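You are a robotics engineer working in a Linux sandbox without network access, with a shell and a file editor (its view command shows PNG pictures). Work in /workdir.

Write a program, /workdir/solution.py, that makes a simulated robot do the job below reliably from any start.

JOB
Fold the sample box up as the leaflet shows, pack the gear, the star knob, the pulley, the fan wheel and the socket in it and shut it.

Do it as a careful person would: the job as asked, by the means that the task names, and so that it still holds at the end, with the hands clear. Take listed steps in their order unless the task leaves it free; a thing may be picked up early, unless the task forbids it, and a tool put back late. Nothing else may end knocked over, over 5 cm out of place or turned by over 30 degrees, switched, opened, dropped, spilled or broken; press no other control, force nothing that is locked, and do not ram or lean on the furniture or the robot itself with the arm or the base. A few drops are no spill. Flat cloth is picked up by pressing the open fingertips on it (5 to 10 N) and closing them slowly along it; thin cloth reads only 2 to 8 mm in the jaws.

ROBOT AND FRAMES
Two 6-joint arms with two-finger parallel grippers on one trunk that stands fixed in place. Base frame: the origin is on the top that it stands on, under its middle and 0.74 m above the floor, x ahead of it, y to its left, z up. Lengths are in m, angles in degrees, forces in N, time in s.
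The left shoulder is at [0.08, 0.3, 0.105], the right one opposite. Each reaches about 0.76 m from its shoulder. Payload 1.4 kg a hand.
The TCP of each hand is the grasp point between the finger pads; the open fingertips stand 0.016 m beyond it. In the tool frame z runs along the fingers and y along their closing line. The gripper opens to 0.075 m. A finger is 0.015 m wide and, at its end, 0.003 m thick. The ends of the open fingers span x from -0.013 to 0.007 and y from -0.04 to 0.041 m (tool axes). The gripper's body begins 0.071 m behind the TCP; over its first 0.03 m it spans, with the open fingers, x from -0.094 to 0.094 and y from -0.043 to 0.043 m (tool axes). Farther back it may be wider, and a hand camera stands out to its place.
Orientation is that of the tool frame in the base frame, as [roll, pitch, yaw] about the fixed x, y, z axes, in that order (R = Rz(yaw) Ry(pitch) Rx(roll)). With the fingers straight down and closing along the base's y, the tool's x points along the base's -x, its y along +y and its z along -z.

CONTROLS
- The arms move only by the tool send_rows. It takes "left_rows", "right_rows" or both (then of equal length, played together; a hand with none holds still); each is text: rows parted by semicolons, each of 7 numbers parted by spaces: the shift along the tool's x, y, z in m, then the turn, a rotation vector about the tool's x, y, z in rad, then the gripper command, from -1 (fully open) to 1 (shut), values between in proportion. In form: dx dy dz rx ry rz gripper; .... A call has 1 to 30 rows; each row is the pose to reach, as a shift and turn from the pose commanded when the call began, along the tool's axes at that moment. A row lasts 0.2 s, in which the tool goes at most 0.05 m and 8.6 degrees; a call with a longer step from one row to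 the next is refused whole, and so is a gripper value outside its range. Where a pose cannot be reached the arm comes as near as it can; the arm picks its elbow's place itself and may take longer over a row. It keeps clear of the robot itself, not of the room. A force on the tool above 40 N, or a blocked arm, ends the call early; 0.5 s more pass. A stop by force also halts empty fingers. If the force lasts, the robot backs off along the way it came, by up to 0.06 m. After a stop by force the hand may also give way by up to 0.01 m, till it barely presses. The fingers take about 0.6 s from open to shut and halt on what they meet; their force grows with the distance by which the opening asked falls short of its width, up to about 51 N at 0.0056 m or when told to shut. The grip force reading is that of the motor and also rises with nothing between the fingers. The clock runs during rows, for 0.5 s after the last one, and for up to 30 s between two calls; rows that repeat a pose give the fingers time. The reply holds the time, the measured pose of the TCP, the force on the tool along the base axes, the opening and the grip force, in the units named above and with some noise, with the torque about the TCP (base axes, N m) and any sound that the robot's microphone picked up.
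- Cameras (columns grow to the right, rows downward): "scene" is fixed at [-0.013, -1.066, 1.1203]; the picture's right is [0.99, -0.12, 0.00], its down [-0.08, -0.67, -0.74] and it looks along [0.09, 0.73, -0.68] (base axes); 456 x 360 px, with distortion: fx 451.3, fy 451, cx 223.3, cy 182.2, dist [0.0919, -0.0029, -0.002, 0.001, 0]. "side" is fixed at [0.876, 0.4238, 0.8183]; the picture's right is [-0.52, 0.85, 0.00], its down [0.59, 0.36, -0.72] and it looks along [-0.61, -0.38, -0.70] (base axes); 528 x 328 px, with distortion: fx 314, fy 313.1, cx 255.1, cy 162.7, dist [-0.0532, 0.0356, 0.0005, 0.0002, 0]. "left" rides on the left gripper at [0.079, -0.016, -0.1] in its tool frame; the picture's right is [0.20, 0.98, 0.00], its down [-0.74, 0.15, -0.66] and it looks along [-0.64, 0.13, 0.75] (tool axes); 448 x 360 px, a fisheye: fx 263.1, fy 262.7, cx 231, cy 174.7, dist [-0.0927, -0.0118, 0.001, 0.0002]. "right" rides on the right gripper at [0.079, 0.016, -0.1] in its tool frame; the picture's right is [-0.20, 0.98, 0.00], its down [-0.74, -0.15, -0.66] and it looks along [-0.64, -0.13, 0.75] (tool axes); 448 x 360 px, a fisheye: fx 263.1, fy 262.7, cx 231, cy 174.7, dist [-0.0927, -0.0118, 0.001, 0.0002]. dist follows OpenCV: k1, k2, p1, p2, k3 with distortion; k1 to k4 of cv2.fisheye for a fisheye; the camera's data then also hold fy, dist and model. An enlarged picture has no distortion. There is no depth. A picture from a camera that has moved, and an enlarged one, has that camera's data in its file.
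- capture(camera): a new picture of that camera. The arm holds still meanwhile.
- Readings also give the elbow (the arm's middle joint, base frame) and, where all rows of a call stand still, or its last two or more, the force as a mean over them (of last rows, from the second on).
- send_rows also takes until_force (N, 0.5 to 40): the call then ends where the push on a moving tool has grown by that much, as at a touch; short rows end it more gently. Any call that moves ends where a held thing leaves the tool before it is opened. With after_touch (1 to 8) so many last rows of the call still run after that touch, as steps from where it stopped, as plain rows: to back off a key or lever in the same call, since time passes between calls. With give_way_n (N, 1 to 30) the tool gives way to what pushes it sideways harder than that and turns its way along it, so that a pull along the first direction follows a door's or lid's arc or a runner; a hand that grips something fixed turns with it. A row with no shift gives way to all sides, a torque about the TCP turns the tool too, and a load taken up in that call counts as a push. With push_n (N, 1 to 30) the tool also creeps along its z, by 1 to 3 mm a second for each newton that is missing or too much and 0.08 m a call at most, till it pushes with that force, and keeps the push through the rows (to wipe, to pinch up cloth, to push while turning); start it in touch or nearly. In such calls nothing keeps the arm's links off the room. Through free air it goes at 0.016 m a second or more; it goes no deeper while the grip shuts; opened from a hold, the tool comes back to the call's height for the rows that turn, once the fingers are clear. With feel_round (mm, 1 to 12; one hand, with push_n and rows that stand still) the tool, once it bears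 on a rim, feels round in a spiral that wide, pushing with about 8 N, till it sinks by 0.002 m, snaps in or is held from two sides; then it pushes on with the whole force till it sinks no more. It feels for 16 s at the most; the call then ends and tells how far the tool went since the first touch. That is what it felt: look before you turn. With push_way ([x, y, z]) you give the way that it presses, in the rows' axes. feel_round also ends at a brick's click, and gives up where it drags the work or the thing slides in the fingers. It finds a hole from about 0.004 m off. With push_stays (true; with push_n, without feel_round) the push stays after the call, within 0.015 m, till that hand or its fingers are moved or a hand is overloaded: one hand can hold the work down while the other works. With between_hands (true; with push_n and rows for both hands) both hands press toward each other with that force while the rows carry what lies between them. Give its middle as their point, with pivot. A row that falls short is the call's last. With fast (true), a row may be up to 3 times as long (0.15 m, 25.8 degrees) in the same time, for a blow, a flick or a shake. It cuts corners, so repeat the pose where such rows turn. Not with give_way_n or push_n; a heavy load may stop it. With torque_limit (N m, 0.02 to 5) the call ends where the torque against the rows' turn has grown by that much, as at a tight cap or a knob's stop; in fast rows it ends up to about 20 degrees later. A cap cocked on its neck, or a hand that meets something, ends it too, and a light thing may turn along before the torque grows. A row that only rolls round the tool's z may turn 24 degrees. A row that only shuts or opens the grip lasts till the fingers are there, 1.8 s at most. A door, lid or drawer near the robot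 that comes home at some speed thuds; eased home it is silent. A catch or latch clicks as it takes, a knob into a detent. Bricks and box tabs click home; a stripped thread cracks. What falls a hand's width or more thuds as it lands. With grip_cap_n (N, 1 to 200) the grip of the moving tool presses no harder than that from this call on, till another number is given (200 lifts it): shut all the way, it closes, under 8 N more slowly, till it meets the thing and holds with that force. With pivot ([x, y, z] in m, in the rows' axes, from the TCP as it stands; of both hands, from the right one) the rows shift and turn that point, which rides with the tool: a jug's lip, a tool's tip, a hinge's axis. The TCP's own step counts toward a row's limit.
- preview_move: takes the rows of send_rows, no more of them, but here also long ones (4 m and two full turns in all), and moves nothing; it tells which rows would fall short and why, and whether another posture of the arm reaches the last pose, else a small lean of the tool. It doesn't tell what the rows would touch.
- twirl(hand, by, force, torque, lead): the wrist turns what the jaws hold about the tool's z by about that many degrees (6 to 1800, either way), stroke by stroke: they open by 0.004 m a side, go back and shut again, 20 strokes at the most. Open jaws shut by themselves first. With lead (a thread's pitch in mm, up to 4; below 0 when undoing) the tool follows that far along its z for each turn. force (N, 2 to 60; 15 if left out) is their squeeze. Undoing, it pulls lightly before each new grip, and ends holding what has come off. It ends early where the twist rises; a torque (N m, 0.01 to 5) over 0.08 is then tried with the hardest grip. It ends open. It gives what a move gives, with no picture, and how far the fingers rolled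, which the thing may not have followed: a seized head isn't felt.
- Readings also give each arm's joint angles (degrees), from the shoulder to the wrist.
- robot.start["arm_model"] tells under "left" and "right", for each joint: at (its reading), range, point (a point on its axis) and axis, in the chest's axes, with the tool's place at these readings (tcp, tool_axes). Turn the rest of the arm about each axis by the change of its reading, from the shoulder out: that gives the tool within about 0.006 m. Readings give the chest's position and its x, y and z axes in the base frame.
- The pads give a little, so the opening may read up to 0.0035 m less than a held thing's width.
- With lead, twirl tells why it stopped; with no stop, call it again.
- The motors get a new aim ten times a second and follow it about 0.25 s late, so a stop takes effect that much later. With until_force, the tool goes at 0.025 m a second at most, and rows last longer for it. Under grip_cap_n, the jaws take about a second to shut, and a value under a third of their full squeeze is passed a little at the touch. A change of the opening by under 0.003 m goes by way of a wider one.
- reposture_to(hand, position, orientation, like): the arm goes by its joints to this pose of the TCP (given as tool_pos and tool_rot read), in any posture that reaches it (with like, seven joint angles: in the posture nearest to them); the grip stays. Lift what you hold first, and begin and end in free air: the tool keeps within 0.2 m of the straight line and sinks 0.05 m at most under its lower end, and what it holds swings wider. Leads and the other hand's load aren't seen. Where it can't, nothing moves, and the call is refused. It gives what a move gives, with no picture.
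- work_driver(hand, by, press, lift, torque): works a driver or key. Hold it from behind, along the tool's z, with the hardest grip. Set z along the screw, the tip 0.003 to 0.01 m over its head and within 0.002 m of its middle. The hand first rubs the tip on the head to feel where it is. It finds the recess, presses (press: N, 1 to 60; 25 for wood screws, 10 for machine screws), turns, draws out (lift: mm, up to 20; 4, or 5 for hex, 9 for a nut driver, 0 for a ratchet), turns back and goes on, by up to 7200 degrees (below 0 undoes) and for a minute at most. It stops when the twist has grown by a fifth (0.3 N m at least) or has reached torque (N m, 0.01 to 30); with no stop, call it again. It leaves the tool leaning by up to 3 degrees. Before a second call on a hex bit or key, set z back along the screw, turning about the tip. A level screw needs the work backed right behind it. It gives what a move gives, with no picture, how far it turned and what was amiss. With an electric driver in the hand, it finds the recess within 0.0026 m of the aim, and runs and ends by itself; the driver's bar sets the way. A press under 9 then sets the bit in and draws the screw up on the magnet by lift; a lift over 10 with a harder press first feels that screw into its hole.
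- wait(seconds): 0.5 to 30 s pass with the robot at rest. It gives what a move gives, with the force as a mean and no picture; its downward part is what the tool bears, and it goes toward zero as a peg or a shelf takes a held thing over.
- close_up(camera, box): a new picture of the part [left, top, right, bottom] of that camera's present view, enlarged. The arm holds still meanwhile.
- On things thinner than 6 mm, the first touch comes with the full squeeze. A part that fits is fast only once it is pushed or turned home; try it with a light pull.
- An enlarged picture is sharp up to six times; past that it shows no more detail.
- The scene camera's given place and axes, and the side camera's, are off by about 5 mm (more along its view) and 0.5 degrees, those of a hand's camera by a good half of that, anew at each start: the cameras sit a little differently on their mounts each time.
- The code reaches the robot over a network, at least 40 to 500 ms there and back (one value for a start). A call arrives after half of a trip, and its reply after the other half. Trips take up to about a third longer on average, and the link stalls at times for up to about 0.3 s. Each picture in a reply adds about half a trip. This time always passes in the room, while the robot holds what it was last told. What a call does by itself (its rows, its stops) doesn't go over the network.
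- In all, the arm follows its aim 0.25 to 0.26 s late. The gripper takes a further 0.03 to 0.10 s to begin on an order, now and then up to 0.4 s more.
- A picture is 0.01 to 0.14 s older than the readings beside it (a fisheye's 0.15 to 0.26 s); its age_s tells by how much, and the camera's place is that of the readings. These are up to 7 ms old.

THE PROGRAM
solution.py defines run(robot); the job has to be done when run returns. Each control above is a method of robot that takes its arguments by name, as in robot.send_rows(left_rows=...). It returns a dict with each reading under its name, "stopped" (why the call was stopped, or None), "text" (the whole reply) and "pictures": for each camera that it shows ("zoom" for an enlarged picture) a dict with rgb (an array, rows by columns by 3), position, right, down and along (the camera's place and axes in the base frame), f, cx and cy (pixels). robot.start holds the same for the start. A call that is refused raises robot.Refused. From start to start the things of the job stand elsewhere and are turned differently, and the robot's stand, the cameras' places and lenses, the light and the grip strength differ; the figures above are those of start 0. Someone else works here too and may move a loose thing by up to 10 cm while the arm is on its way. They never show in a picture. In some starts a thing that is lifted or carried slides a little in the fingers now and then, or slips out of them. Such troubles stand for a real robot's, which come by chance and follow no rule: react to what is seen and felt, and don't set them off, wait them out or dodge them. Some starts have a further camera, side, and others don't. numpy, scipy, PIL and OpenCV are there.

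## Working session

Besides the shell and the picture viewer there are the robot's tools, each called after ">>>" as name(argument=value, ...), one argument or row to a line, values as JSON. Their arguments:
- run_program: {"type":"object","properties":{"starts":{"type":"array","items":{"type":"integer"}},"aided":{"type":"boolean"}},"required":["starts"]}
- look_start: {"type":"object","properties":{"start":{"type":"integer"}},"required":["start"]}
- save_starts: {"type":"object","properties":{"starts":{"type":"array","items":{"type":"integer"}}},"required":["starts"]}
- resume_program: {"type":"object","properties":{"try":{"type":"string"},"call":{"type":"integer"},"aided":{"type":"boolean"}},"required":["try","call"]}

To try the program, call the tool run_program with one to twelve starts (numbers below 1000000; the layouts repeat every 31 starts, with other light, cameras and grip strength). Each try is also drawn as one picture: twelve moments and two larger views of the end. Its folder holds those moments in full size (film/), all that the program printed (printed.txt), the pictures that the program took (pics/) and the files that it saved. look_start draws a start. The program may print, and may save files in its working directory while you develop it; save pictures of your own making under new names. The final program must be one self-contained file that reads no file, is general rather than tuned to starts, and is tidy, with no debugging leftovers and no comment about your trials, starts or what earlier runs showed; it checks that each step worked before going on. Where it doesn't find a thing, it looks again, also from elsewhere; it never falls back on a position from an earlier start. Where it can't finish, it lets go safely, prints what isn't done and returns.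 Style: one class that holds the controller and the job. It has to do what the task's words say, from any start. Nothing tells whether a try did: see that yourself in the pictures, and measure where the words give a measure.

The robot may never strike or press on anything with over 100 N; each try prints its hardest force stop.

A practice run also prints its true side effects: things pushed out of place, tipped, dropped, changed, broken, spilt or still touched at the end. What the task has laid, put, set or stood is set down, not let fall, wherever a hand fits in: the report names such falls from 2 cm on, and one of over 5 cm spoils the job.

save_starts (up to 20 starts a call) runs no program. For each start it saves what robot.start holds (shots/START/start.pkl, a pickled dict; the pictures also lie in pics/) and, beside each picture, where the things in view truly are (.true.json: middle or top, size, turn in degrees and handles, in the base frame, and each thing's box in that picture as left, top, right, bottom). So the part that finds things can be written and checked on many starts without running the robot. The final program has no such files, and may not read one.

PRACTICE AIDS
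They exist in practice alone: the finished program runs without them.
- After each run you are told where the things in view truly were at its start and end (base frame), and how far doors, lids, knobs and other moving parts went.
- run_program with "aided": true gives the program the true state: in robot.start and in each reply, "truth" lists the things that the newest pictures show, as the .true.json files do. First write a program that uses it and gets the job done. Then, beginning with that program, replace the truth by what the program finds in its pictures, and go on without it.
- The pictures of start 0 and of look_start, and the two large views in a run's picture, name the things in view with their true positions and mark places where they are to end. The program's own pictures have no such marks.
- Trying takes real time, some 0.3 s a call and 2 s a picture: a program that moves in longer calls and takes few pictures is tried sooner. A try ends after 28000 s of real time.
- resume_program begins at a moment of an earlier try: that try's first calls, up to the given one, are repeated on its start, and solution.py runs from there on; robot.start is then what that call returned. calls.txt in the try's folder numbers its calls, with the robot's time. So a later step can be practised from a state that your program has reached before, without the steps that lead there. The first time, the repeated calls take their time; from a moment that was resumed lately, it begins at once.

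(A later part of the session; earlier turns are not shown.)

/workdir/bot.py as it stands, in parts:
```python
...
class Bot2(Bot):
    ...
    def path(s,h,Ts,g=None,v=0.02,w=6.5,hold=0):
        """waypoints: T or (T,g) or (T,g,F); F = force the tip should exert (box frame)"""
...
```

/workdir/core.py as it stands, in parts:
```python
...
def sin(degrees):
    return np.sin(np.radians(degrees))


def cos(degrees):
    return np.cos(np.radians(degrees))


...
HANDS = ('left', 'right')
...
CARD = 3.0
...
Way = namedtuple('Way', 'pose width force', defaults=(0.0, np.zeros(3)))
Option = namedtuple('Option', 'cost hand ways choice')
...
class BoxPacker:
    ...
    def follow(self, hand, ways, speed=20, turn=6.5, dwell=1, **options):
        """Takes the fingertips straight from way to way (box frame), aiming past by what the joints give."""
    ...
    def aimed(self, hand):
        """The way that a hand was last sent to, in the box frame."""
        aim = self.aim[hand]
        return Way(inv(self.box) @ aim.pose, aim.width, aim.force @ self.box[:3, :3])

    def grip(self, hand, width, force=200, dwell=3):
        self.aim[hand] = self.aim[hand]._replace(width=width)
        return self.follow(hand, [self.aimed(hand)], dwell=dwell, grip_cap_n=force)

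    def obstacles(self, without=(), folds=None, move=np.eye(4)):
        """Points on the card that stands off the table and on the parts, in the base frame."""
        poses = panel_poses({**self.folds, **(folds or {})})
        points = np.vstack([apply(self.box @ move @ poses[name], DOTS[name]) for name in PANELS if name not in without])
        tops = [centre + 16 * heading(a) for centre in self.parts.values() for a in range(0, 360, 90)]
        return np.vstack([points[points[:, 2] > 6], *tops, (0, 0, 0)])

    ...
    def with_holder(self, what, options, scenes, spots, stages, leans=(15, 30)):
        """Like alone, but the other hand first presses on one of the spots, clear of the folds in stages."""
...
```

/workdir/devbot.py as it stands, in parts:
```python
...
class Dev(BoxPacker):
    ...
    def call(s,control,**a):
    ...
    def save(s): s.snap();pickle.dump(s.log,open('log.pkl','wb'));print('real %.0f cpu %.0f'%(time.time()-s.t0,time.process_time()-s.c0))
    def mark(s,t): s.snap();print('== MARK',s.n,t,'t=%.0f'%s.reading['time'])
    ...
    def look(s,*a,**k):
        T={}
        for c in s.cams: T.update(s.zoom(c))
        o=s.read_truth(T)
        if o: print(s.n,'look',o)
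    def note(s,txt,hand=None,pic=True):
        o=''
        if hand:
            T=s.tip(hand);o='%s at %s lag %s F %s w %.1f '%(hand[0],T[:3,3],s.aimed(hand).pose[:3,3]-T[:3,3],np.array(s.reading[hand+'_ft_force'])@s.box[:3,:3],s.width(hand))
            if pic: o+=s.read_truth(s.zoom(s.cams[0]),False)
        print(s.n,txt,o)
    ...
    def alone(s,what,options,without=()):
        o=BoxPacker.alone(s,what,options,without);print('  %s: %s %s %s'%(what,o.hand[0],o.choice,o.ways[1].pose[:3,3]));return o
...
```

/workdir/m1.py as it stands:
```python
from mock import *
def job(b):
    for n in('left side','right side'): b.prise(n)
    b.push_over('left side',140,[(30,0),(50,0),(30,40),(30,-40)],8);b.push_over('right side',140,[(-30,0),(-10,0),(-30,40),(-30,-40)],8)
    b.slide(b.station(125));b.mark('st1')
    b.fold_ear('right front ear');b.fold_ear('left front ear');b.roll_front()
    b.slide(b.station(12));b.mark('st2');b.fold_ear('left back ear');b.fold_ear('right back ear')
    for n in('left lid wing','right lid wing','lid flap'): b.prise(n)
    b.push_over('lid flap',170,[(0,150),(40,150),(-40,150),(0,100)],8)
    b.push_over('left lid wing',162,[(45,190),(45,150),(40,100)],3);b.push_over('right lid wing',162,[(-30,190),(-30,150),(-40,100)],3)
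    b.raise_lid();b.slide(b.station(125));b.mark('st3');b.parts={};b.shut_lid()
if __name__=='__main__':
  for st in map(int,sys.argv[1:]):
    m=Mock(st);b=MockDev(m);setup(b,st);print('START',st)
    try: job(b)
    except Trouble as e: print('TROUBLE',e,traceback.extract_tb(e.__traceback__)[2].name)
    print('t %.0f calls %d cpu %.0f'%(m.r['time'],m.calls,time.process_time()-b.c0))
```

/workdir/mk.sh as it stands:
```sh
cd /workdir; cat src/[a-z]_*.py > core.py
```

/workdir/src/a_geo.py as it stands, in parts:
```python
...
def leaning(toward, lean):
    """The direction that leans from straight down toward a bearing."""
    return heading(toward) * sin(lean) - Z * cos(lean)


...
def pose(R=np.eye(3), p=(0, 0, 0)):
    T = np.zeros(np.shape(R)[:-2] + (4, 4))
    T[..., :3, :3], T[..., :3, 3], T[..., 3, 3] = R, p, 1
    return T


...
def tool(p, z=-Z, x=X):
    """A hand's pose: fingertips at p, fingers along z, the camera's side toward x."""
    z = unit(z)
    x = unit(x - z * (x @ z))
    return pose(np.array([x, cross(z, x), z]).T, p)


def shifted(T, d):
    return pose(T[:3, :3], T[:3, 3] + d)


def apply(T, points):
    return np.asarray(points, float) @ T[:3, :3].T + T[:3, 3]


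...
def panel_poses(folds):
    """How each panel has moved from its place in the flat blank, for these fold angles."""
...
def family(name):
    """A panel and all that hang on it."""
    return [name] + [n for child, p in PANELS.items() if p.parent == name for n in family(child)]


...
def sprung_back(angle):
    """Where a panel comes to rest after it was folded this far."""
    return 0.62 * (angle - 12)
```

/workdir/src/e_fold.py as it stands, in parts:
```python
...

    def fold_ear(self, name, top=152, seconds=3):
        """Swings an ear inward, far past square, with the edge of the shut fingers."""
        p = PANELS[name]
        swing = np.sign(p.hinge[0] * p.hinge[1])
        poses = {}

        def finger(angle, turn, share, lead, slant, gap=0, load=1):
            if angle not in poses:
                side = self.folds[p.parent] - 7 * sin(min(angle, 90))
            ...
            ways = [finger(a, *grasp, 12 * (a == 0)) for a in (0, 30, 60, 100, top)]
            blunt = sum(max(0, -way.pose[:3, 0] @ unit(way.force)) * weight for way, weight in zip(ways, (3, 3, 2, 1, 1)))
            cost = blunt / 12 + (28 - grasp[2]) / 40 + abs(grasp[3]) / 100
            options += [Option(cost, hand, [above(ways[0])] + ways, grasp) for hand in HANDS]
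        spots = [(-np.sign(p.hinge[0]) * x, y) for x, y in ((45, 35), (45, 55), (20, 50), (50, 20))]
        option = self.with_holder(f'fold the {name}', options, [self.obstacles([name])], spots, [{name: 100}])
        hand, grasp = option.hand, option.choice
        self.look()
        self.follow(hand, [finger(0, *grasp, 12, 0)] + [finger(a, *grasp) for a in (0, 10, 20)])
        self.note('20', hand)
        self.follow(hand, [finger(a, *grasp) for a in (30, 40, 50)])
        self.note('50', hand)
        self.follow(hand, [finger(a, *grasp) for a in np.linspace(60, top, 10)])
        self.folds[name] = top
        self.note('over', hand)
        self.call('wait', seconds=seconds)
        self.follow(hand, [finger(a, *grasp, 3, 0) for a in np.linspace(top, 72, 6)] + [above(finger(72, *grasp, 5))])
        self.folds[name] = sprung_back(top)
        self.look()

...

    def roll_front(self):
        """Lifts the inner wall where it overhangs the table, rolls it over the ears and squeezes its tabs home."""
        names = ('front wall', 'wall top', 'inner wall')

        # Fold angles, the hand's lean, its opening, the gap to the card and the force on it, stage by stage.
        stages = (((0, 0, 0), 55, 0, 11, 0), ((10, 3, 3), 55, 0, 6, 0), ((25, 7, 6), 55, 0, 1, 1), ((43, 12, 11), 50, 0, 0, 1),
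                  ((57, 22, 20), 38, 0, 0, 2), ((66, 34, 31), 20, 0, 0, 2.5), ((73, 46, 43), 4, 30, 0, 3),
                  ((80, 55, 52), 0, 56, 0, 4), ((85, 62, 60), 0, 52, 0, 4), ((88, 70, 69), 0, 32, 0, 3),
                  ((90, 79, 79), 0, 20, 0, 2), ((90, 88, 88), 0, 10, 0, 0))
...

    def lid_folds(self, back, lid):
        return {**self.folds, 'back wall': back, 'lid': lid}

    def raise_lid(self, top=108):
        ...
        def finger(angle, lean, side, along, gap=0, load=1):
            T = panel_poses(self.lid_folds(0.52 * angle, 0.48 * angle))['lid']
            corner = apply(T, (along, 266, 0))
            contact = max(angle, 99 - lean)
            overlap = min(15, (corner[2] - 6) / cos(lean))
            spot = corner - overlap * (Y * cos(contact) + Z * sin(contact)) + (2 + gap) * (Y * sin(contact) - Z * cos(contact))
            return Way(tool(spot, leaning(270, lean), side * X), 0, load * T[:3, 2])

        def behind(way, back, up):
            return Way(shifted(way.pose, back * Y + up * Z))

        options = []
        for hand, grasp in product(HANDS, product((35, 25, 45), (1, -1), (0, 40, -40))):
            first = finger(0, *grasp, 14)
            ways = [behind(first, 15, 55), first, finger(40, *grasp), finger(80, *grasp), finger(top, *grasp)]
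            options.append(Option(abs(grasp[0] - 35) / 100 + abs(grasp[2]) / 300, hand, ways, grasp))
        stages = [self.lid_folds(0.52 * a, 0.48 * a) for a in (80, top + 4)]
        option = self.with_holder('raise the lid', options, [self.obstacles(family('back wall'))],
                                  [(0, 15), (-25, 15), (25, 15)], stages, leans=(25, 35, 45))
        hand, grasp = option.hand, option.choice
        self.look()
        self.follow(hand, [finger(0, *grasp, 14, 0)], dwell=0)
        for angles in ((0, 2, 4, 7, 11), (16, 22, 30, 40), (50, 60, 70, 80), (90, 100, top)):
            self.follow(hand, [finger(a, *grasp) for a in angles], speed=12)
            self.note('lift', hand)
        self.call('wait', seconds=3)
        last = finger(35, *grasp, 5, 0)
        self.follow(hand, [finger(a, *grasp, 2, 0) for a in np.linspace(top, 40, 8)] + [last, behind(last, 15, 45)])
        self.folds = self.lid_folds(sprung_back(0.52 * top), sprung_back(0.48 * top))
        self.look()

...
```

>>> resume_program(
  try="030_start1",
  call=90,
  aided=true,
)

```text
start 1: the program ran to its end; ended at 296 s after 67 calls; force stops 0; side effects: sample box is still touched; sample box inner is still touched; picture: runs/031_start1/film.png
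truly, at the start (base frame, m): sample box middle [0.224, 0.011, 0.002], turned 70.0 degrees; gear middle [0.411, 0.369, 0.017], turned -142.0 degrees; sample box inside top [0.223, 0.011, 0.003], turned 70.0 degrees; star knob middle [0.348, 0.32, 0.017], turned -142.0 degrees; pulley middle [0.459, 0.308, 0.017], turned -142.0 degrees; fan wheel middle [0.396, 0.258, 0.017], turned -142.0 degrees; socket middle [0.507, 0.246, 0.017], turned -142.0 degrees; sample board middle [0.424, 0.288, 0.004], turned -142.0 degrees; sample box left front ear middle [0.283, -0.126, 0.002], turned to -0.0 degrees (shut 90.0, open 0.0); sample box right front ear middle [0.357, 0.079, 0.002], turned to -0.0 degrees (shut 90.0, open 0.0); sample box right side middle [0.261, 0.114, 0.002], turned to 0.0 degrees (shut 90.0, open 0.0); sample box inner wall middle [0.366, -0.04, 0.002], turned to 0.0 degrees (shut 90.0, open 0.0); sample box wall top middle [0.342, -0.032, 0.002], turned to -0.0 degrees (shut 90.0, open 0.0); sample box right back ear middle [0.169, 0.147, 0.002], turned to 0.0 degrees (shut 90.0, open 0.0); sample box front wall middle [0.318, -0.023, 0.002], turned to -0.0 degrees (shut 90.0, open 0.0); sample box left side middle [0.187, -0.092, 0.002], turned to 0.0 degrees (shut 90.0, open 0.0)
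truly, at the end (base frame, m): sample box middle [0.283, 0.0, 0.001], turned 46.0 degrees; gear middle [0.411, 0.369, 0.017], turned -142.0 degrees; sample box inside top [0.282, 0.001, 0.003], turned 46.0 degrees; star knob middle [0.348, 0.32, 0.017], turned -142.0 degrees; pulley middle [0.459, 0.308, 0.017], turned -142.0 degrees; fan wheel middle [0.396, 0.258, 0.017], turned -142.0 degrees; socket middle [0.507, 0.246, 0.017], turned -142.0 degrees; sample box inner wall middle [0.32, -0.036, 0.071], turned to 1.4 degrees (shut 90.0, open 0.0); sample box wall top middle [0.328, -0.044, 0.048], turned to 7.5 degrees (shut 90.0, open 0.0); sample box back wall middle [0.212, 0.069, 0.002], turned to 0.2 degrees (shut 90.0, open 0.0); sample box front wall middle [0.334, -0.049, 0.023], turned to 106.3 degrees (shut 90.0, open 0.0); sample box left front ear middle [0.263, -0.111, 0.036], turned to 110.5 degrees (shut 90.0, open 0.0); sample box right front ear middle [0.393, 0.022, 0.036], turned to 110.8 degrees (shut 90.0, open 0.0); sample box left back ear middle [0.139, -0.007, 0.012], turned to -0.2 degrees (shut 90.0, open 0.0); sample box right back ear middle [0.287, 0.145, 0.013], turned to -0.2 degrees (shut 90.0, open 0.0); sample box left side middle [0.209, -0.076, 0.012], turned to 28.3 degrees (shut 90.0, open 0.0)
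truly, parts that move: sample box left front ear turns from 90 (shut) to 0 (open) degrees: -0 at the start, -1.1 to 162.6 on the way, 110.5 at the end; sample box right front ear turns from 90 (shut) to 0 (open) degrees: -0 at the start, -1.3 to 162.5 on the way, 110.8 at the end; sample box right side turns from 90 (shut) to 0 (open) degrees: 0 at the start, 0 to 84 on the way, 78.9 at the end; sample box inner wall turns from 90 (shut) to 0 (open) degrees: 0 at the start, 0 to 10.3 on the way, 1.4 at the end; sample box wall top turns from 90 (shut) to 0 (open) degrees: -0 at the start, -0 to 21.3 on the way, 7.5 at the end; sample box right back ear turns from 90 (shut) to 0 (open) degrees: 0 at the start, -1.3 to 0 on the way, -0.2 at the end; sample box front wall turns from 90 (shut) to 0 (open) degrees: -0 at the start, -0 to 139.1 on the way, 106.3 at the end; sample box left side turns from 90 (shut) to 0 (open) degrees: 0 at the start, 0 to 90.1 on the way, 28.3 at the end
  fold the right front ear: l (180, 0.5, 28, -15) m0.85 (28) | (180, 15, 50) [-45 55] m0.84
99 20 l at [84 -113 13.1] lag [-1.6 1.6 0.5] F [-2.3 7.0 0.5] w 0.1 rfe=17
101 50 l at [69 -107 15.5] lag [-1.0 0.8 1.5] F [1.1 -2.3 -1.4] w 0.1 rfe=42
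103 over l at [70 -42 17.7] lag [-4.8 -0.9 0.4] F [-0.7 -2.3 0.0] w 0.1 rfe=155
106 look rfe=90 rs=78
  fold the left front ear: r (90, 0, 28, 0) m1.00 (98) | (180, 30, 0) [45 35] m0.80
115 20 r at [-83 -110 13.0] lag [2.5 -0.6 0.9] F [-1.1 0.2 1.2] w 0.0 lfe=11
117 50 r at [-68 -103 15.7] lag [3.6 0.1 1.6] F [-5.7 0.5 -1.2] w 0.0 lfe=41
119 over r at [-73 -42 16.6] lag [6.3 -0.8 1.2] F [1.6 -0.7 0.0] w 0.0 lfe=162 ls=80
122 look lfe=93
== MARK 122 ears t=251
  roll the front wall: r (-1, 30, 0) m0.80 (6) | (180, 15, -95) [0.0 50] m0.85
132 roll r at [-0.6 -161 8.1] lag [0.6 0.5 2.9] F [0.2 -0.4 -2.1] w 0.0 fw=8 iw=3 wt=4
134 roll r at [-0.5 -150 37] lag [0.5 -0.1 3.1] F [-2.8 2.0 -2.8] w 0.0 fw=22 iw=7 wt=8
136 roll r at [-0.2 -131 62] lag [0.2 1.8 3.4] F [1.3 -2.9 -0.8] w 0.0 fw=43
138 roll r at [1.4 -101 75] lag [-1.4 0.3 2.2] F [3.8 -4.2 -0.8] w 0.0 fw=69
140 roll r at [1.2 -75 75] lag [-1.2 -0.5 0.3] F [-4.0 -0.2 -1.2] w 0.0 fw=89 iw=4 wt=6
142 roll r at [0.7 -78 63] lag [-0.7 5.4 -1.1] F [-2.2 -3.1 6.2] w 30.0 fw=97 iw=10 lfe=129 ls=75 rfe=136 wt=16
144 roll r at [-0.3 -89 55] lag [0.3 13.5 -4.7] F [-2.4 -4.3 11.4] w 55.0 fw=103 iw=5 lfe=149 ls=70 rfe=149 wt=18
146 roll r at [-2.1 -88 48] lag [2.1 16.2 -9.8] F [4.7 -4.2 23] w 51.1 fw=107 iw=1 lfe=152 ls=66 rfe=152 wt=14
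148 roll r at [-3.6 -75 42] lag [3.6 10.5 -13.8] F [2.4 -1.9 29] w 31.8 fw=111 lfe=154 ls=60 rfe=154
150 roll r at [-4.2 -66 37] lag [4.2 0.2 -17.3] F [3.0 -0.0 35] w 19.9 fw=118 lfe=159 ls=53 rfe=160 wt=18
152 roll r at [-4.5 -57 33] lag [4.5 -12.1 -17.8] F [4.5 1.3 34] w 10.5 fw=124 lfe=162 ls=44 rfe=162 wt=21
154 shut r at [-4.6 -54 30] lag [4.6 -15.4 -14.8] F [1.8 3.2 27] w 0.0 fw=130 lfe=147 ls=29 rfe=147 wt=7
157 look fw=106 lfe=110 ls=28 rfe=110
== MARK 157 front t=295
real 259 cpu 3
```

```bash
cd /workdir
python3 - <<'E'
s=open('src/e_fold.py').read()
a=s.index("    def roll_front(self");b=s.index("    def lid_folds(")
s=s[:a]+'''    def front_folds(self, wall, hook):
        return {**self.folds, 'front wall': wall, 'wall top': min(90, 0.56 * hook), 'inner wall': hook - min(90, 0.56 * hook)}

    def hook_front(self, top=114):
        """Pinches the inner wall where it overhangs the table and creases it up, while the front wall stays flat."""
        def jaws(hook, lean, side, slant, along, width=0, press=0):
            T = panel_poses(self.front_folds(0, hook))['inner wall']
            fingers = leaning(90, 90 - max(hook, 90 - lean)) * cos(slant) + X * sin(slant)
            return Way(tool(apply(T, (along, -147, CARD / 2)), fingers, side * X), width, -press * Z)

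        def drawn_back(way, distance):
            return Way(way.pose @ pose(p=-distance * Z), way.width)

        options = []
        for grasp in product((60, 50, 40), (1, -1), (0, 15, 30, 42, -15, -30, -42), (0, 25, -25)):
            fork = jaws(8, *grasp, 40)
            before = Way(shifted(fork.pose, -42 * Y), 40)
            ways = [Way(shifted(before.pose, 50 * Z), 40), before, fork, jaws(75, *grasp), jaws(top, *grasp, 8),
                    drawn_back(jaws(65, *grasp, 30), 50)]
            cost = (60 - grasp[0]) / 60 + abs(grasp[2]) / 150 + abs(grasp[3]) / 200
            options += [Option(cost, hand, ways, grasp) for hand in HANDS]
        option = self.alone('crease the inner wall', options, [self.obstacles(family('front wall'))])
        hand, grasp = option.hand, option.choice
        self.look()
        self.follow(hand, option.ways[1:3])
        self.note('fork', hand)
        aligned = 90 - grasp[0]
        self.follow(hand, [jaws(18, *grasp, 20, 1), jaws(aligned, *grasp, 6, 3), jaws(aligned, *grasp, 0, 3)], speed=3, dwell=3, grip_cap_n=30)
        self.note('pinch', hand)
        self.follow(hand, [jaws(a, *grasp, 0, 4) for a in np.linspace(aligned, top, 8)])
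        self.note('over', hand)
        self.call('wait', seconds=2)
        self.follow(hand, [jaws(a, *grasp) for a in (100, 85, 70)] + [jaws(65, *grasp, 30), option.ways[-1]])
        self.folds = self.front_folds(0, sprung_back(top))
        self.look()

    def roll_front(self):
        """Pushes the creased front wall up, rolls its inner wall down over the ears and squeezes the tabs home."""
        hook = self.folds['wall top'] + self.folds['inner wall']
        # The wall's angle and its hook's, the hand's lean and opening, and the force on the card, stage by stage.
        stages = ((0, hook, 42, 0, 0), (0, 82, 34, 0, 2), (12, 94, 26, 0, 4), (30, 98, 16, 0, 4), (50, 100, 6, 0, 4), (68, 104, 0, 30, 4),
                  (80, 114, 0, 56, 4), (85, 126, 0, 50, 4), (88, 142, 0, 32, 3), (90, 160, 0, 20, 2), (90, 176, 0, 10, 0))

        def finger(wall, hook, lean, width, load, side, slant, along, gap=0):
            T = panel_poses(self.front_folds(wall, hook))['inner wall']
            middle = apply(T, (along, -159, -1.5 - gap)) - leaning(90, lean + 90) * width / 2
            fingers = leaning(90, lean) * cos(slant * lean / 42) + X * sin(slant * lean / 42)
            return Way(tool(middle, fingers, side * X), width, load * T[:3, 2])

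        options = []
        for grasp in product((1, -1), (0, 15, 30, -15, -30), (0, 20, -20)):
            before = finger(*stages[0], *grasp, 12)
            ways = [Way(shifted(before.pose, 45 * Z - 20 * Y)), before] + [finger(*stage, *grasp) for stage in stages]
            options += [Option(abs(grasp[1]) / 150 + abs(grasp[2]) / 200, hand, ways, grasp) for hand in HANDS]
        scene = self.obstacles(family('front wall') + ['left front ear', 'right front ear'])
        option = self.with_holder('roll the front wall', options, [scene], [(0, 50), (35, 50), (-35, 50)], [])
        hand = option.hand
        self.look()
        self.follow(hand, option.ways[1:3])
        for way in option.ways[3:]:
            self.follow(hand, [way], speed=10)
            self.note('roll', hand)
        self.grip(hand, 0, 30)
        self.note('shut', hand)
        self.grip(hand, 30)
        self.follow(hand, [Way(shifted(self.aimed(hand).pose, 55 * Z), 30)])
        self.folds = self.front_folds(90, 180)
        self.look()

'''+s[b:]
s=s.replace("""        self.follow(hand, [finger(0, *grasp, 12, 0)] + [finger(a, *grasp) for a in (0, 10, 20)])
        self.note('20', hand)
        self.follow(hand, [finger(a, *grasp) for a in (30, 40, 50)])
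        self.note('50', hand)
        self.follow(hand, [finger(a, *grasp) for a in np.linspace(60, top, 10)])
""","""        self.follow(hand, [finger(0, *grasp, 12, 0)] + [finger(a, *grasp) for a in np.linspace(0, top, 16)])
""").replace("top=152, seconds=3","top=148, seconds=3")
s=s.replace("0.52 * angle, 0.48 * angle","min(90, 0.9 * angle), angle - min(90, 0.9 * angle)").replace("0.52 * a, 0.48 * a","min(90, 0.9 * a), a - min(90, 0.9 * a)").replace("sprung_back(0.52 * top), sprung_back(0.48 * top)","sprung_back(90), sprung_back(top - 90)")
open('src/e_fold.py','w').write(s)
E
sh mk.sh; sed -i 's/b.roll_front()/b.hook_front();b.roll_front()/' m1.py; python3 m1.py 1 | tail -n +9 | cut -c1-200
cat > solution.py <<'E'
import sys;sys.path.insert(0,'/workdir')
from devbot import *
def run(robot):
    b=Dev(robot,'031_start1',122)
    try:
        b.hook_front();b.mark('hook')
        if b.folds['wall top']+b.folds['inner wall']>45: b.roll_front();b.mark('front')
    finally: b.save()
E
```

```text
  fold the left front ear: r (90, 0, 28, 0) m1.00 (102) | (180, 30, 0) [45 35] m0.80
  crease the inner wall: r (60, -1, 30, 25) [25 -189 4.6]
  roll the front wall: r (-1, 30, 0) m0.80 (5) | (180, 15, -95) [0.0 50] m0.85
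  slide the box: r None [-93 0.0 24]
== MARK 89 st2 t=251
  fold the left back ear: r (270, 0, 28, 0) m1.00 (119) | (135, 15, 0) [50 20] m0.80
  fold the right back ear: l (90, 0.5, 28, -15) m0.30 (48) | (180, 15, -50) [-50 20] m0.78
  lift the left lid wing: l (1, 0, 28) [-86 204 1.0]
  lift the right lid wing: l (-1, 0, 28) [86 204 1.0]
  lift the lid flap: l (-1, 0, 28) [0.0 268 1.0]
  fold the lid flap: l (1, 12, 0, 0) m1.00 (45) | (0, 0, 0) [0.0 100] m0.90
  fold the left lid wing: r (1, 2, 18, 0) m0.52 (9) | (135, 30, 50) [45 190] m0.78
  fold the right lid wing: l (-1, 12, 0, 0) m1.00 (19) | (180, 15, 95) [-40 100] m0.79
  raise the lid: l (35, 1, 0) m1.00 (13) | (225, 35, 0) [0.0 15.0] m0.45
  slide the box: r None [-93 0.0 24]
== MARK 177 st3 t=521
  shut the lid: l (240, 74, -90, 50) m0.57 (8) | (70, 45, -1) [15.0 -90] m0.90
t 542 calls 176 cpu 10
```

```bash
cd /workdir; cat solution.py; cat mk.sh; wc -l src/*.py devbot.py mock.py m1.py
```

```text
import sys;sys.path.insert(0,'/workdir')
from devbot import *
def run(robot):
    b=Dev(robot,'031_start1',122)
    try:
        b.hook_front();b.mark('hook')
        if b.folds['wall top']+b.folds['inner wall']>45: b.roll_front();b.mark('front')
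    finally: b.save()
cd /workdir; cat src/[a-z]_*.py > core.py
  294 src/a_geo.py
  250 src/c_ctl.py
  287 src/e_fold.py
   89 devbot.py
   29 mock.py
   17 m1.py
  966 total
```

```bash
cd /workdir; cat src/a_geo.py
```

```text
"""Fold a roll-end mailer box, pack five parts in it and shut it.

Lengths are in mm, angles in degrees (joint angles in rad), forces in N. A hand's pose is that of its
fingertips. The box frame lies under the middle of the box's floor, with y toward the lid and z up.
"""
from collections import namedtuple
from itertools import product

import cv2
import numpy as np
from scipy.ndimage import gaussian_filter, gaussian_filter1d, map_coordinates
from scipy.optimize import least_squares
from scipy.spatial.distance import cdist

X, Y, Z = np.eye(3)


# ---------------------------------------------------------------- poses

def unit(v):
    v = np.asarray(v, float)
    return v / np.linalg.norm(v, axis=-1, keepdims=True)


def cross(a, b):
    return np.array([a[1] * b[2] - a[2] * b[1], a[2] * b[0] - a[0] * b[2], a[0] * b[1] - a[1] * b[0]], float)


def sin(degrees):
    return np.sin(np.radians(degrees))


def cos(degrees):
    return np.cos(np.radians(degrees))


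def heading(degrees):
    return np.array([cos(degrees), sin(degrees), 0.0])


def bearing(v):
    return np.degrees(np.arctan2(v[1], v[0]))


def leaning(toward, lean):
    """The direction that leans from straight down toward a bearing."""
    return heading(toward) * sin(lean) - Z * cos(lean)


def spin(axis, radians):
    """Rotation matrices about coordinate axis 0, 1 or 2."""
    i, j = (axis + 1) % 3, (axis + 2) % 3
    R = np.zeros(np.shape(radians) + (3, 3))
    R[..., axis, axis] = 1
    R[..., i, i] = R[..., j, j] = np.cos(radians)
    R[..., j, i] = np.sin(radians)
    R[..., i, j] = -R[..., j, i]
    return R


def from_rotvec(v):
    return cv2.Rodrigues(np.array(v, float))[0]


def to_rotvec(R):
    return cv2.Rodrigues(np.array(R, float))[0].ravel()


def pose(R=np.eye(3), p=(0, 0, 0)):
    T = np.zeros(np.shape(R)[:-2] + (4, 4))
    T[..., :3, :3], T[..., :3, 3], T[..., 3, 3] = R, p, 1
    return T


def flat_pose(x, y, yaw):
    return pose(spin(2, np.radians(yaw)), (x, y, 0))


def nudge(v):
    """The pose made of a shift and a rotation vector."""
    return pose(from_rotvec(v[3:]), v[:3])


def tool(p, z=-Z, x=X):
    """A hand's pose: fingertips at p, fingers along z, the camera's side toward x."""
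    z = unit(z)
    x = unit(x - z * (x @ z))
    return pose(np.array([x, cross(z, x), z]).T, p)


def shifted(T, d):
    return pose(T[:3, :3], T[:3, 3] + d)


def apply(T, points):
    return np.asarray(points, float) @ T[:3, :3].T + T[:3, 3]


def blend(A, B, t):
    return pose(A[:3, :3] @ from_rotvec(t * to_rotvec(A[:3, :3].T @ B[:3, :3])), A[:3, 3] + t * (B[:3, 3] - A[:3, 3]))


def apart(A, B):
    """Distance and angle between two poses."""
    return np.linalg.norm(A[:3, 3] - B[:3, 3]), np.degrees(np.linalg.norm(to_rotvec(A[:3, :3].T @ B[:3, :3])))


inv = np.linalg.inv


# ---------------------------------------------------------------- the arms

HANDS = ('left', 'right')
OTHER = {'left': 'right', 'right': 'left'}
SIGN = {'left': 1, 'right': -1}
FOOT = {hand: np.array([60.0, 300.0 * sign, 0.0]) for hand, sign in SIGN.items()}
LIMITS = np.radians([[-148, 173], [-88, 118], [2, 175], [-88, 88], [2, 178], [-118, 118]])
STIFFNESS = np.array([100, 270, 270, 20, 20, 15]) * 1000.0
SHOULDER = np.array([20, 0, 105.2])
UPPER_ARM, FOREARM, BEND, WRIST_LINK = 264.0, np.hypot(245, 60), np.arctan2(60, 245), 74.0
WRIST = np.array([-44.1, 0, -182.3])
FLIP = np.diag([-1.0, 1, -1])
TIP_TO_TCP = pose(p=(0, 0, -16))
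OPEN = 75.0


def ball_row(link, first, last, count):
    return [(link, *ball) for ball in np.linspace(first, last, count)]


# Balls (link, x, y, z, radius) that cover upper arm, forearm, wrist and hand, without the fingers.
BALLS = np.array(
    ball_row(0, (0, 0, 0, 45), (264, 0, 0, 45), 2) + ball_row(0, (50, 0, 0, 33), (215, 0, 0, 33), 5)
    + ball_row(1, (50, 0, 60, 44), (245, 0, 60, 46), 2) + ball_row(1, (90, 0, 60, 36), (210, 0, 60, 36), 4)
    + [(2, 0, 0, 0, 42), (2, 42, 0, 0, 38), (2, 70, 0, 0, 41), (2, 42, 0, 42, 30)]
    + ball_row(3, (-44, 0, -150, 33), (-44, 0, -105, 33), 3) + [(3, -85, 0, -105, 20)]
    + [(3, x, y, -85, 18) for x in (-82, -56, -30, -6) for y in (-32, 0, 32)]
    + ball_row(3, (5, 0, -122, 9), (60, 0, -122, 9), 5) + [(3, 82, 0, -120, 22)])
RADII = BALLS[:, 4]
FINGER_CORNERS = np.array([(x, y * side, z) for x, y, z in ((6, 2, 0), (-6, 2, 0), (7, 6.5, -30), (-34, 3, -30)) for side in (1, -1)])


def link_poses(hand, q):
    """Poses of upper arm, forearm, wrist and fingertips for joint angles q (..., 6)."""
    q1, q2, q3, q4, q5, q6 = np.moveaxis(q, -1, 0)
    swing = spin(2, -SIGN[hand] * q1)

    def along(pitch, length):
        return (swing @ spin(1, pitch))[..., 2] * length

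    shoulder = FOOT[hand] + swing @ SHOULDER
    elbow = shoulder + along(q2, UPPER_ARM)
    wrist = elbow + along(q2 + q3 - BEND, FOREARM) + along(q2 + q3 + q4, WRIST_LINK)
    pitched = swing @ spin(1, q2 + q3 + q4 - np.pi)
    R = pitched @ spin(0, SIGN[hand] * (q5 - np.pi / 2)) @ spin(2, SIGN[hand] * q6) @ FLIP
    return np.stack([pose(swing @ spin(1, q2 - np.pi / 2), shoulder), pose(swing @ spin(1, q2 + q3 - np.pi / 2), elbow),
                     pose(pitched, wrist), pose(R, wrist - R @ WRIST)], -3)


def forward(hand, q):
    return link_poses(hand, q)[..., 3, :, :]


def inverse(hand, T):
    """Joint angles for fingertip poses T (..., 4, 4); out of reach, the elbow gets an angle beyond its limit."""
    x, y, z = np.moveaxis(T[..., :3, :3] @ WRIST + T[..., :3, 3] - FOOT[hand], -1, 0)
    swing = np.arctan2(y, x)
    M = spin(2, -swing) @ T[..., :3, :3] @ FLIP
    pitch = (np.arctan2(M[..., 0, 2], M[..., 2, 2]) + 1.4 * np.pi) % (2 * np.pi) - 0.4 * np.pi
    out = np.hypot(x, y) - WRIST_LINK * np.sin(pitch) - SHOULDER[0]
    up = z - WRIST_LINK * np.cos(pitch) - SHOULDER[2]
    stretch = (out ** 2 + up ** 2 - UPPER_ARM ** 2 - FOREARM ** 2) / (2 * UPPER_ARM * FOREARM)
    elbow = np.arccos(np.clip(stretch, -1, 1))
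    q2 = np.arctan2(out, up) - np.arctan2(FOREARM * np.sin(elbow), UPPER_ARM + FOREARM * np.cos(elbow))
    q3 = np.where(stretch < 0.97, elbow + BEND, -1.0)
    return np.stack([-SIGN[hand] * swing, q2, q3, pitch - q2 - q3,
                     np.pi / 2 - SIGN[hand] * np.arcsin(np.clip(M[..., 1, 2], -1, 1)),
                     SIGN[hand] * np.arctan2(M[..., 1, 0], M[..., 1, 1])], -1)


def joint_room(q):
    return np.minimum(q - LIMITS[:, 0], LIMITS[:, 1] - q).min(-1)


def give(hand, q, force):
    """How far the soft joints give when the fingertips exert this force."""
    tips = forward(hand, q + np.vstack([np.zeros(6), 1e-4 * np.eye(6)]))[:, :3, 3]
    return (tips[1:] - tips[0]) @ force / 1e-4 / STIFFNESS


def ball_centres(hand, q):
    links = link_poses(hand, q)[..., BALLS[:, 0].astype(int), :3, :]
    return (links[..., :3] @ BALLS[:, 1:4, None])[..., 0] + links[..., 3]


def ball_gap(many, others):
    """Least gap between each set of balls in many (..., balls, 3) and all the sets in others."""
    others = others.reshape(-1, 3)
    gaps = cdist(many.reshape(-1, 3), others) - np.tile(RADII, len(others) // len(RADII))
    return (gaps.min(1).reshape(many.shape[:-1]) - RADII).min(-1)


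def hand_gap(T, width, points):
    """Least gap between the points and the fingers and palm, for each pose in T (n, 4, 4)."""
    x, y, z = np.moveaxis((points - T[:, None, :3, 3]) @ T[:, :3, :3], -1, 0)
    half = np.reshape(width, (-1, 1)) / 2
    y = np.abs(y) - half
    finger = [z, -z - 75, x - 7, (-x - np.interp(-z, [0, 50, 68], [7, 55, 97])) * 0.74,
              y - np.interp(-z, [0, 28, 50, 72], [2.5, 6.5, 17, 27]), -y - 9 * (half < 2)]
    palm = [z + 70, -z - 112, x - 9, -x - 100, y - np.maximum(30, 47 - half)]
    return np.minimum(np.max(finger, 0), np.max(palm, 0)).min(-1)


# ---------------------------------------------------------------- the box

CARD = 3.0
Panel = namedtuple('Panel', 'parent hinge out outline')


def panel(parent, hinge, out, outline, side=0):
    """A panel in the flat blank. With side -1 or 1 it is a left or right one, else outline is its right half."""
    if not side:
        outline = outline + [(-x, y) for x, y in outline[::-1]]
    mirror = np.array([side or 1, 1, 1])
    outline = np.array([(x, y, CARD / 2) for x, y in outline])[::side or 1]
    return Panel(parent, mirror * (*hinge, CARD / 2), mirror * (*out, 0.0), mirror * outline)


PANELS = {
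    'floor': panel(None, (0, 0), (0, 0), [(86.5, -76.5), (86.5, 76.5)]),
    'front wall': panel('floor', (0, -76.5), (0, -1), [(86.5, -121.7), (86.5, -76.5)]),
    'wall top': panel('front wall', (0, -121.7), (0, -1), [(83.5, -128.4), (83.5, -121.7)]),
    'inner wall': panel('wall top', (0, -128.4), (0, -1), [(81.5, -170.5), (83.5, -128.4)]),
    'back wall': panel('floor', (0, 76.5), (0, 1), [(86.5, 76.5), (86.5, 121.6)]),
    'lid': panel('back wall', (0, 121.6), (0, 1), [(82, 121.6), (82, 264.5)]),
    'lid flap': panel('lid', (0, 264.5), (0, 1), [(78, 264.5), (65, 300.5)]),
}
for _name, _side in (('left', -1), ('right', 1)):
    PANELS[f'{_name} side'] = panel(
        'floor', (86.5, 0), (1, 0), [(86.5, -73.2), (132, -73.2), (132, 73.2), (86.5, 73.2)], _side)
    PANELS[f'{_name} front ear'] = panel(
        f'{_name} side', (110, -73.2), (0, -1),
        [(89.5, -73.2), (90, -131), (120, -131), (130.5, -112.5), (130.5, -73.2)], _side)
    PANELS[f'{_name} back ear'] = panel(
        f'{_name} side', (110, 73.2), (0, 1),
        [(130.5, 73.2), (130, 106.5), (119.5, 124.7), (89.5, 124.7), (89.5, 73.2)], _side)
    PANELS[f'{_name} lid wing'] = panel(
        'lid', (82, 204), (1, 0),
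        [(82, 127), (92, 129.5), (101, 137), (110, 149.5), (118.5, 166.5), (118.5, 242), (82, 256.5)], _side)


def panel_poses(folds):
    """How each panel has moved from its place in the flat blank, for these fold angles."""
    poses = {'floor': np.eye(4)}
    for name, p in PANELS.items():
        if p.parent:
            R = from_rotvec(cross(p.out, Z) * np.radians(folds[name]))
            poses[name] = poses[p.parent] @ pose(R, p.hinge - R @ p.hinge)
    return poses


def reach_of(name):
    """How far a panel extends from its crease."""
    p = PANELS[name]
    return ((p.outline - p.hinge) @ p.out).max()


def family(name):
    """A panel and all that hang on it."""
    return [name] + [n for child, p in PANELS.items() if p.parent == name for n in family(child)]


def dots_on(outline):
    """Points all over a panel."""
    rim = [np.linspace(a, b, int(np.linalg.norm(b - a) / 9) + 1, endpoint=False)
           for a, b in zip(outline, np.roll(outline, -1, 0))]
    (x0, y0, _), (x1, y1, _) = outline.min(0), outline.max(0)
    inside = [(x, y, CARD / 2) for x, y in product(np.arange(x0, x1, 16), np.arange(y0, y1, 16))
              if cv2.pointPolygonTest(outline[:, :2].astype(np.float32), (x, y), True) > 5]
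    return np.vstack(rim + inside)


DOTS = {name: dots_on(p.outline) for name, p in PANELS.items()}


def crease_moment(name, angle):
    """The moment (N mm) with which a crease resists being folded this far for the first time."""
    stiffness = 68 if name.endswith('ear') else 210 if name.endswith('wing') else 250
    return stiffness * np.radians(0.4 * angle + 7)


def sprung_back(angle):
    """Where a panel comes to rest after it was folded this far."""
    return 0.62 * (angle - 12)
```

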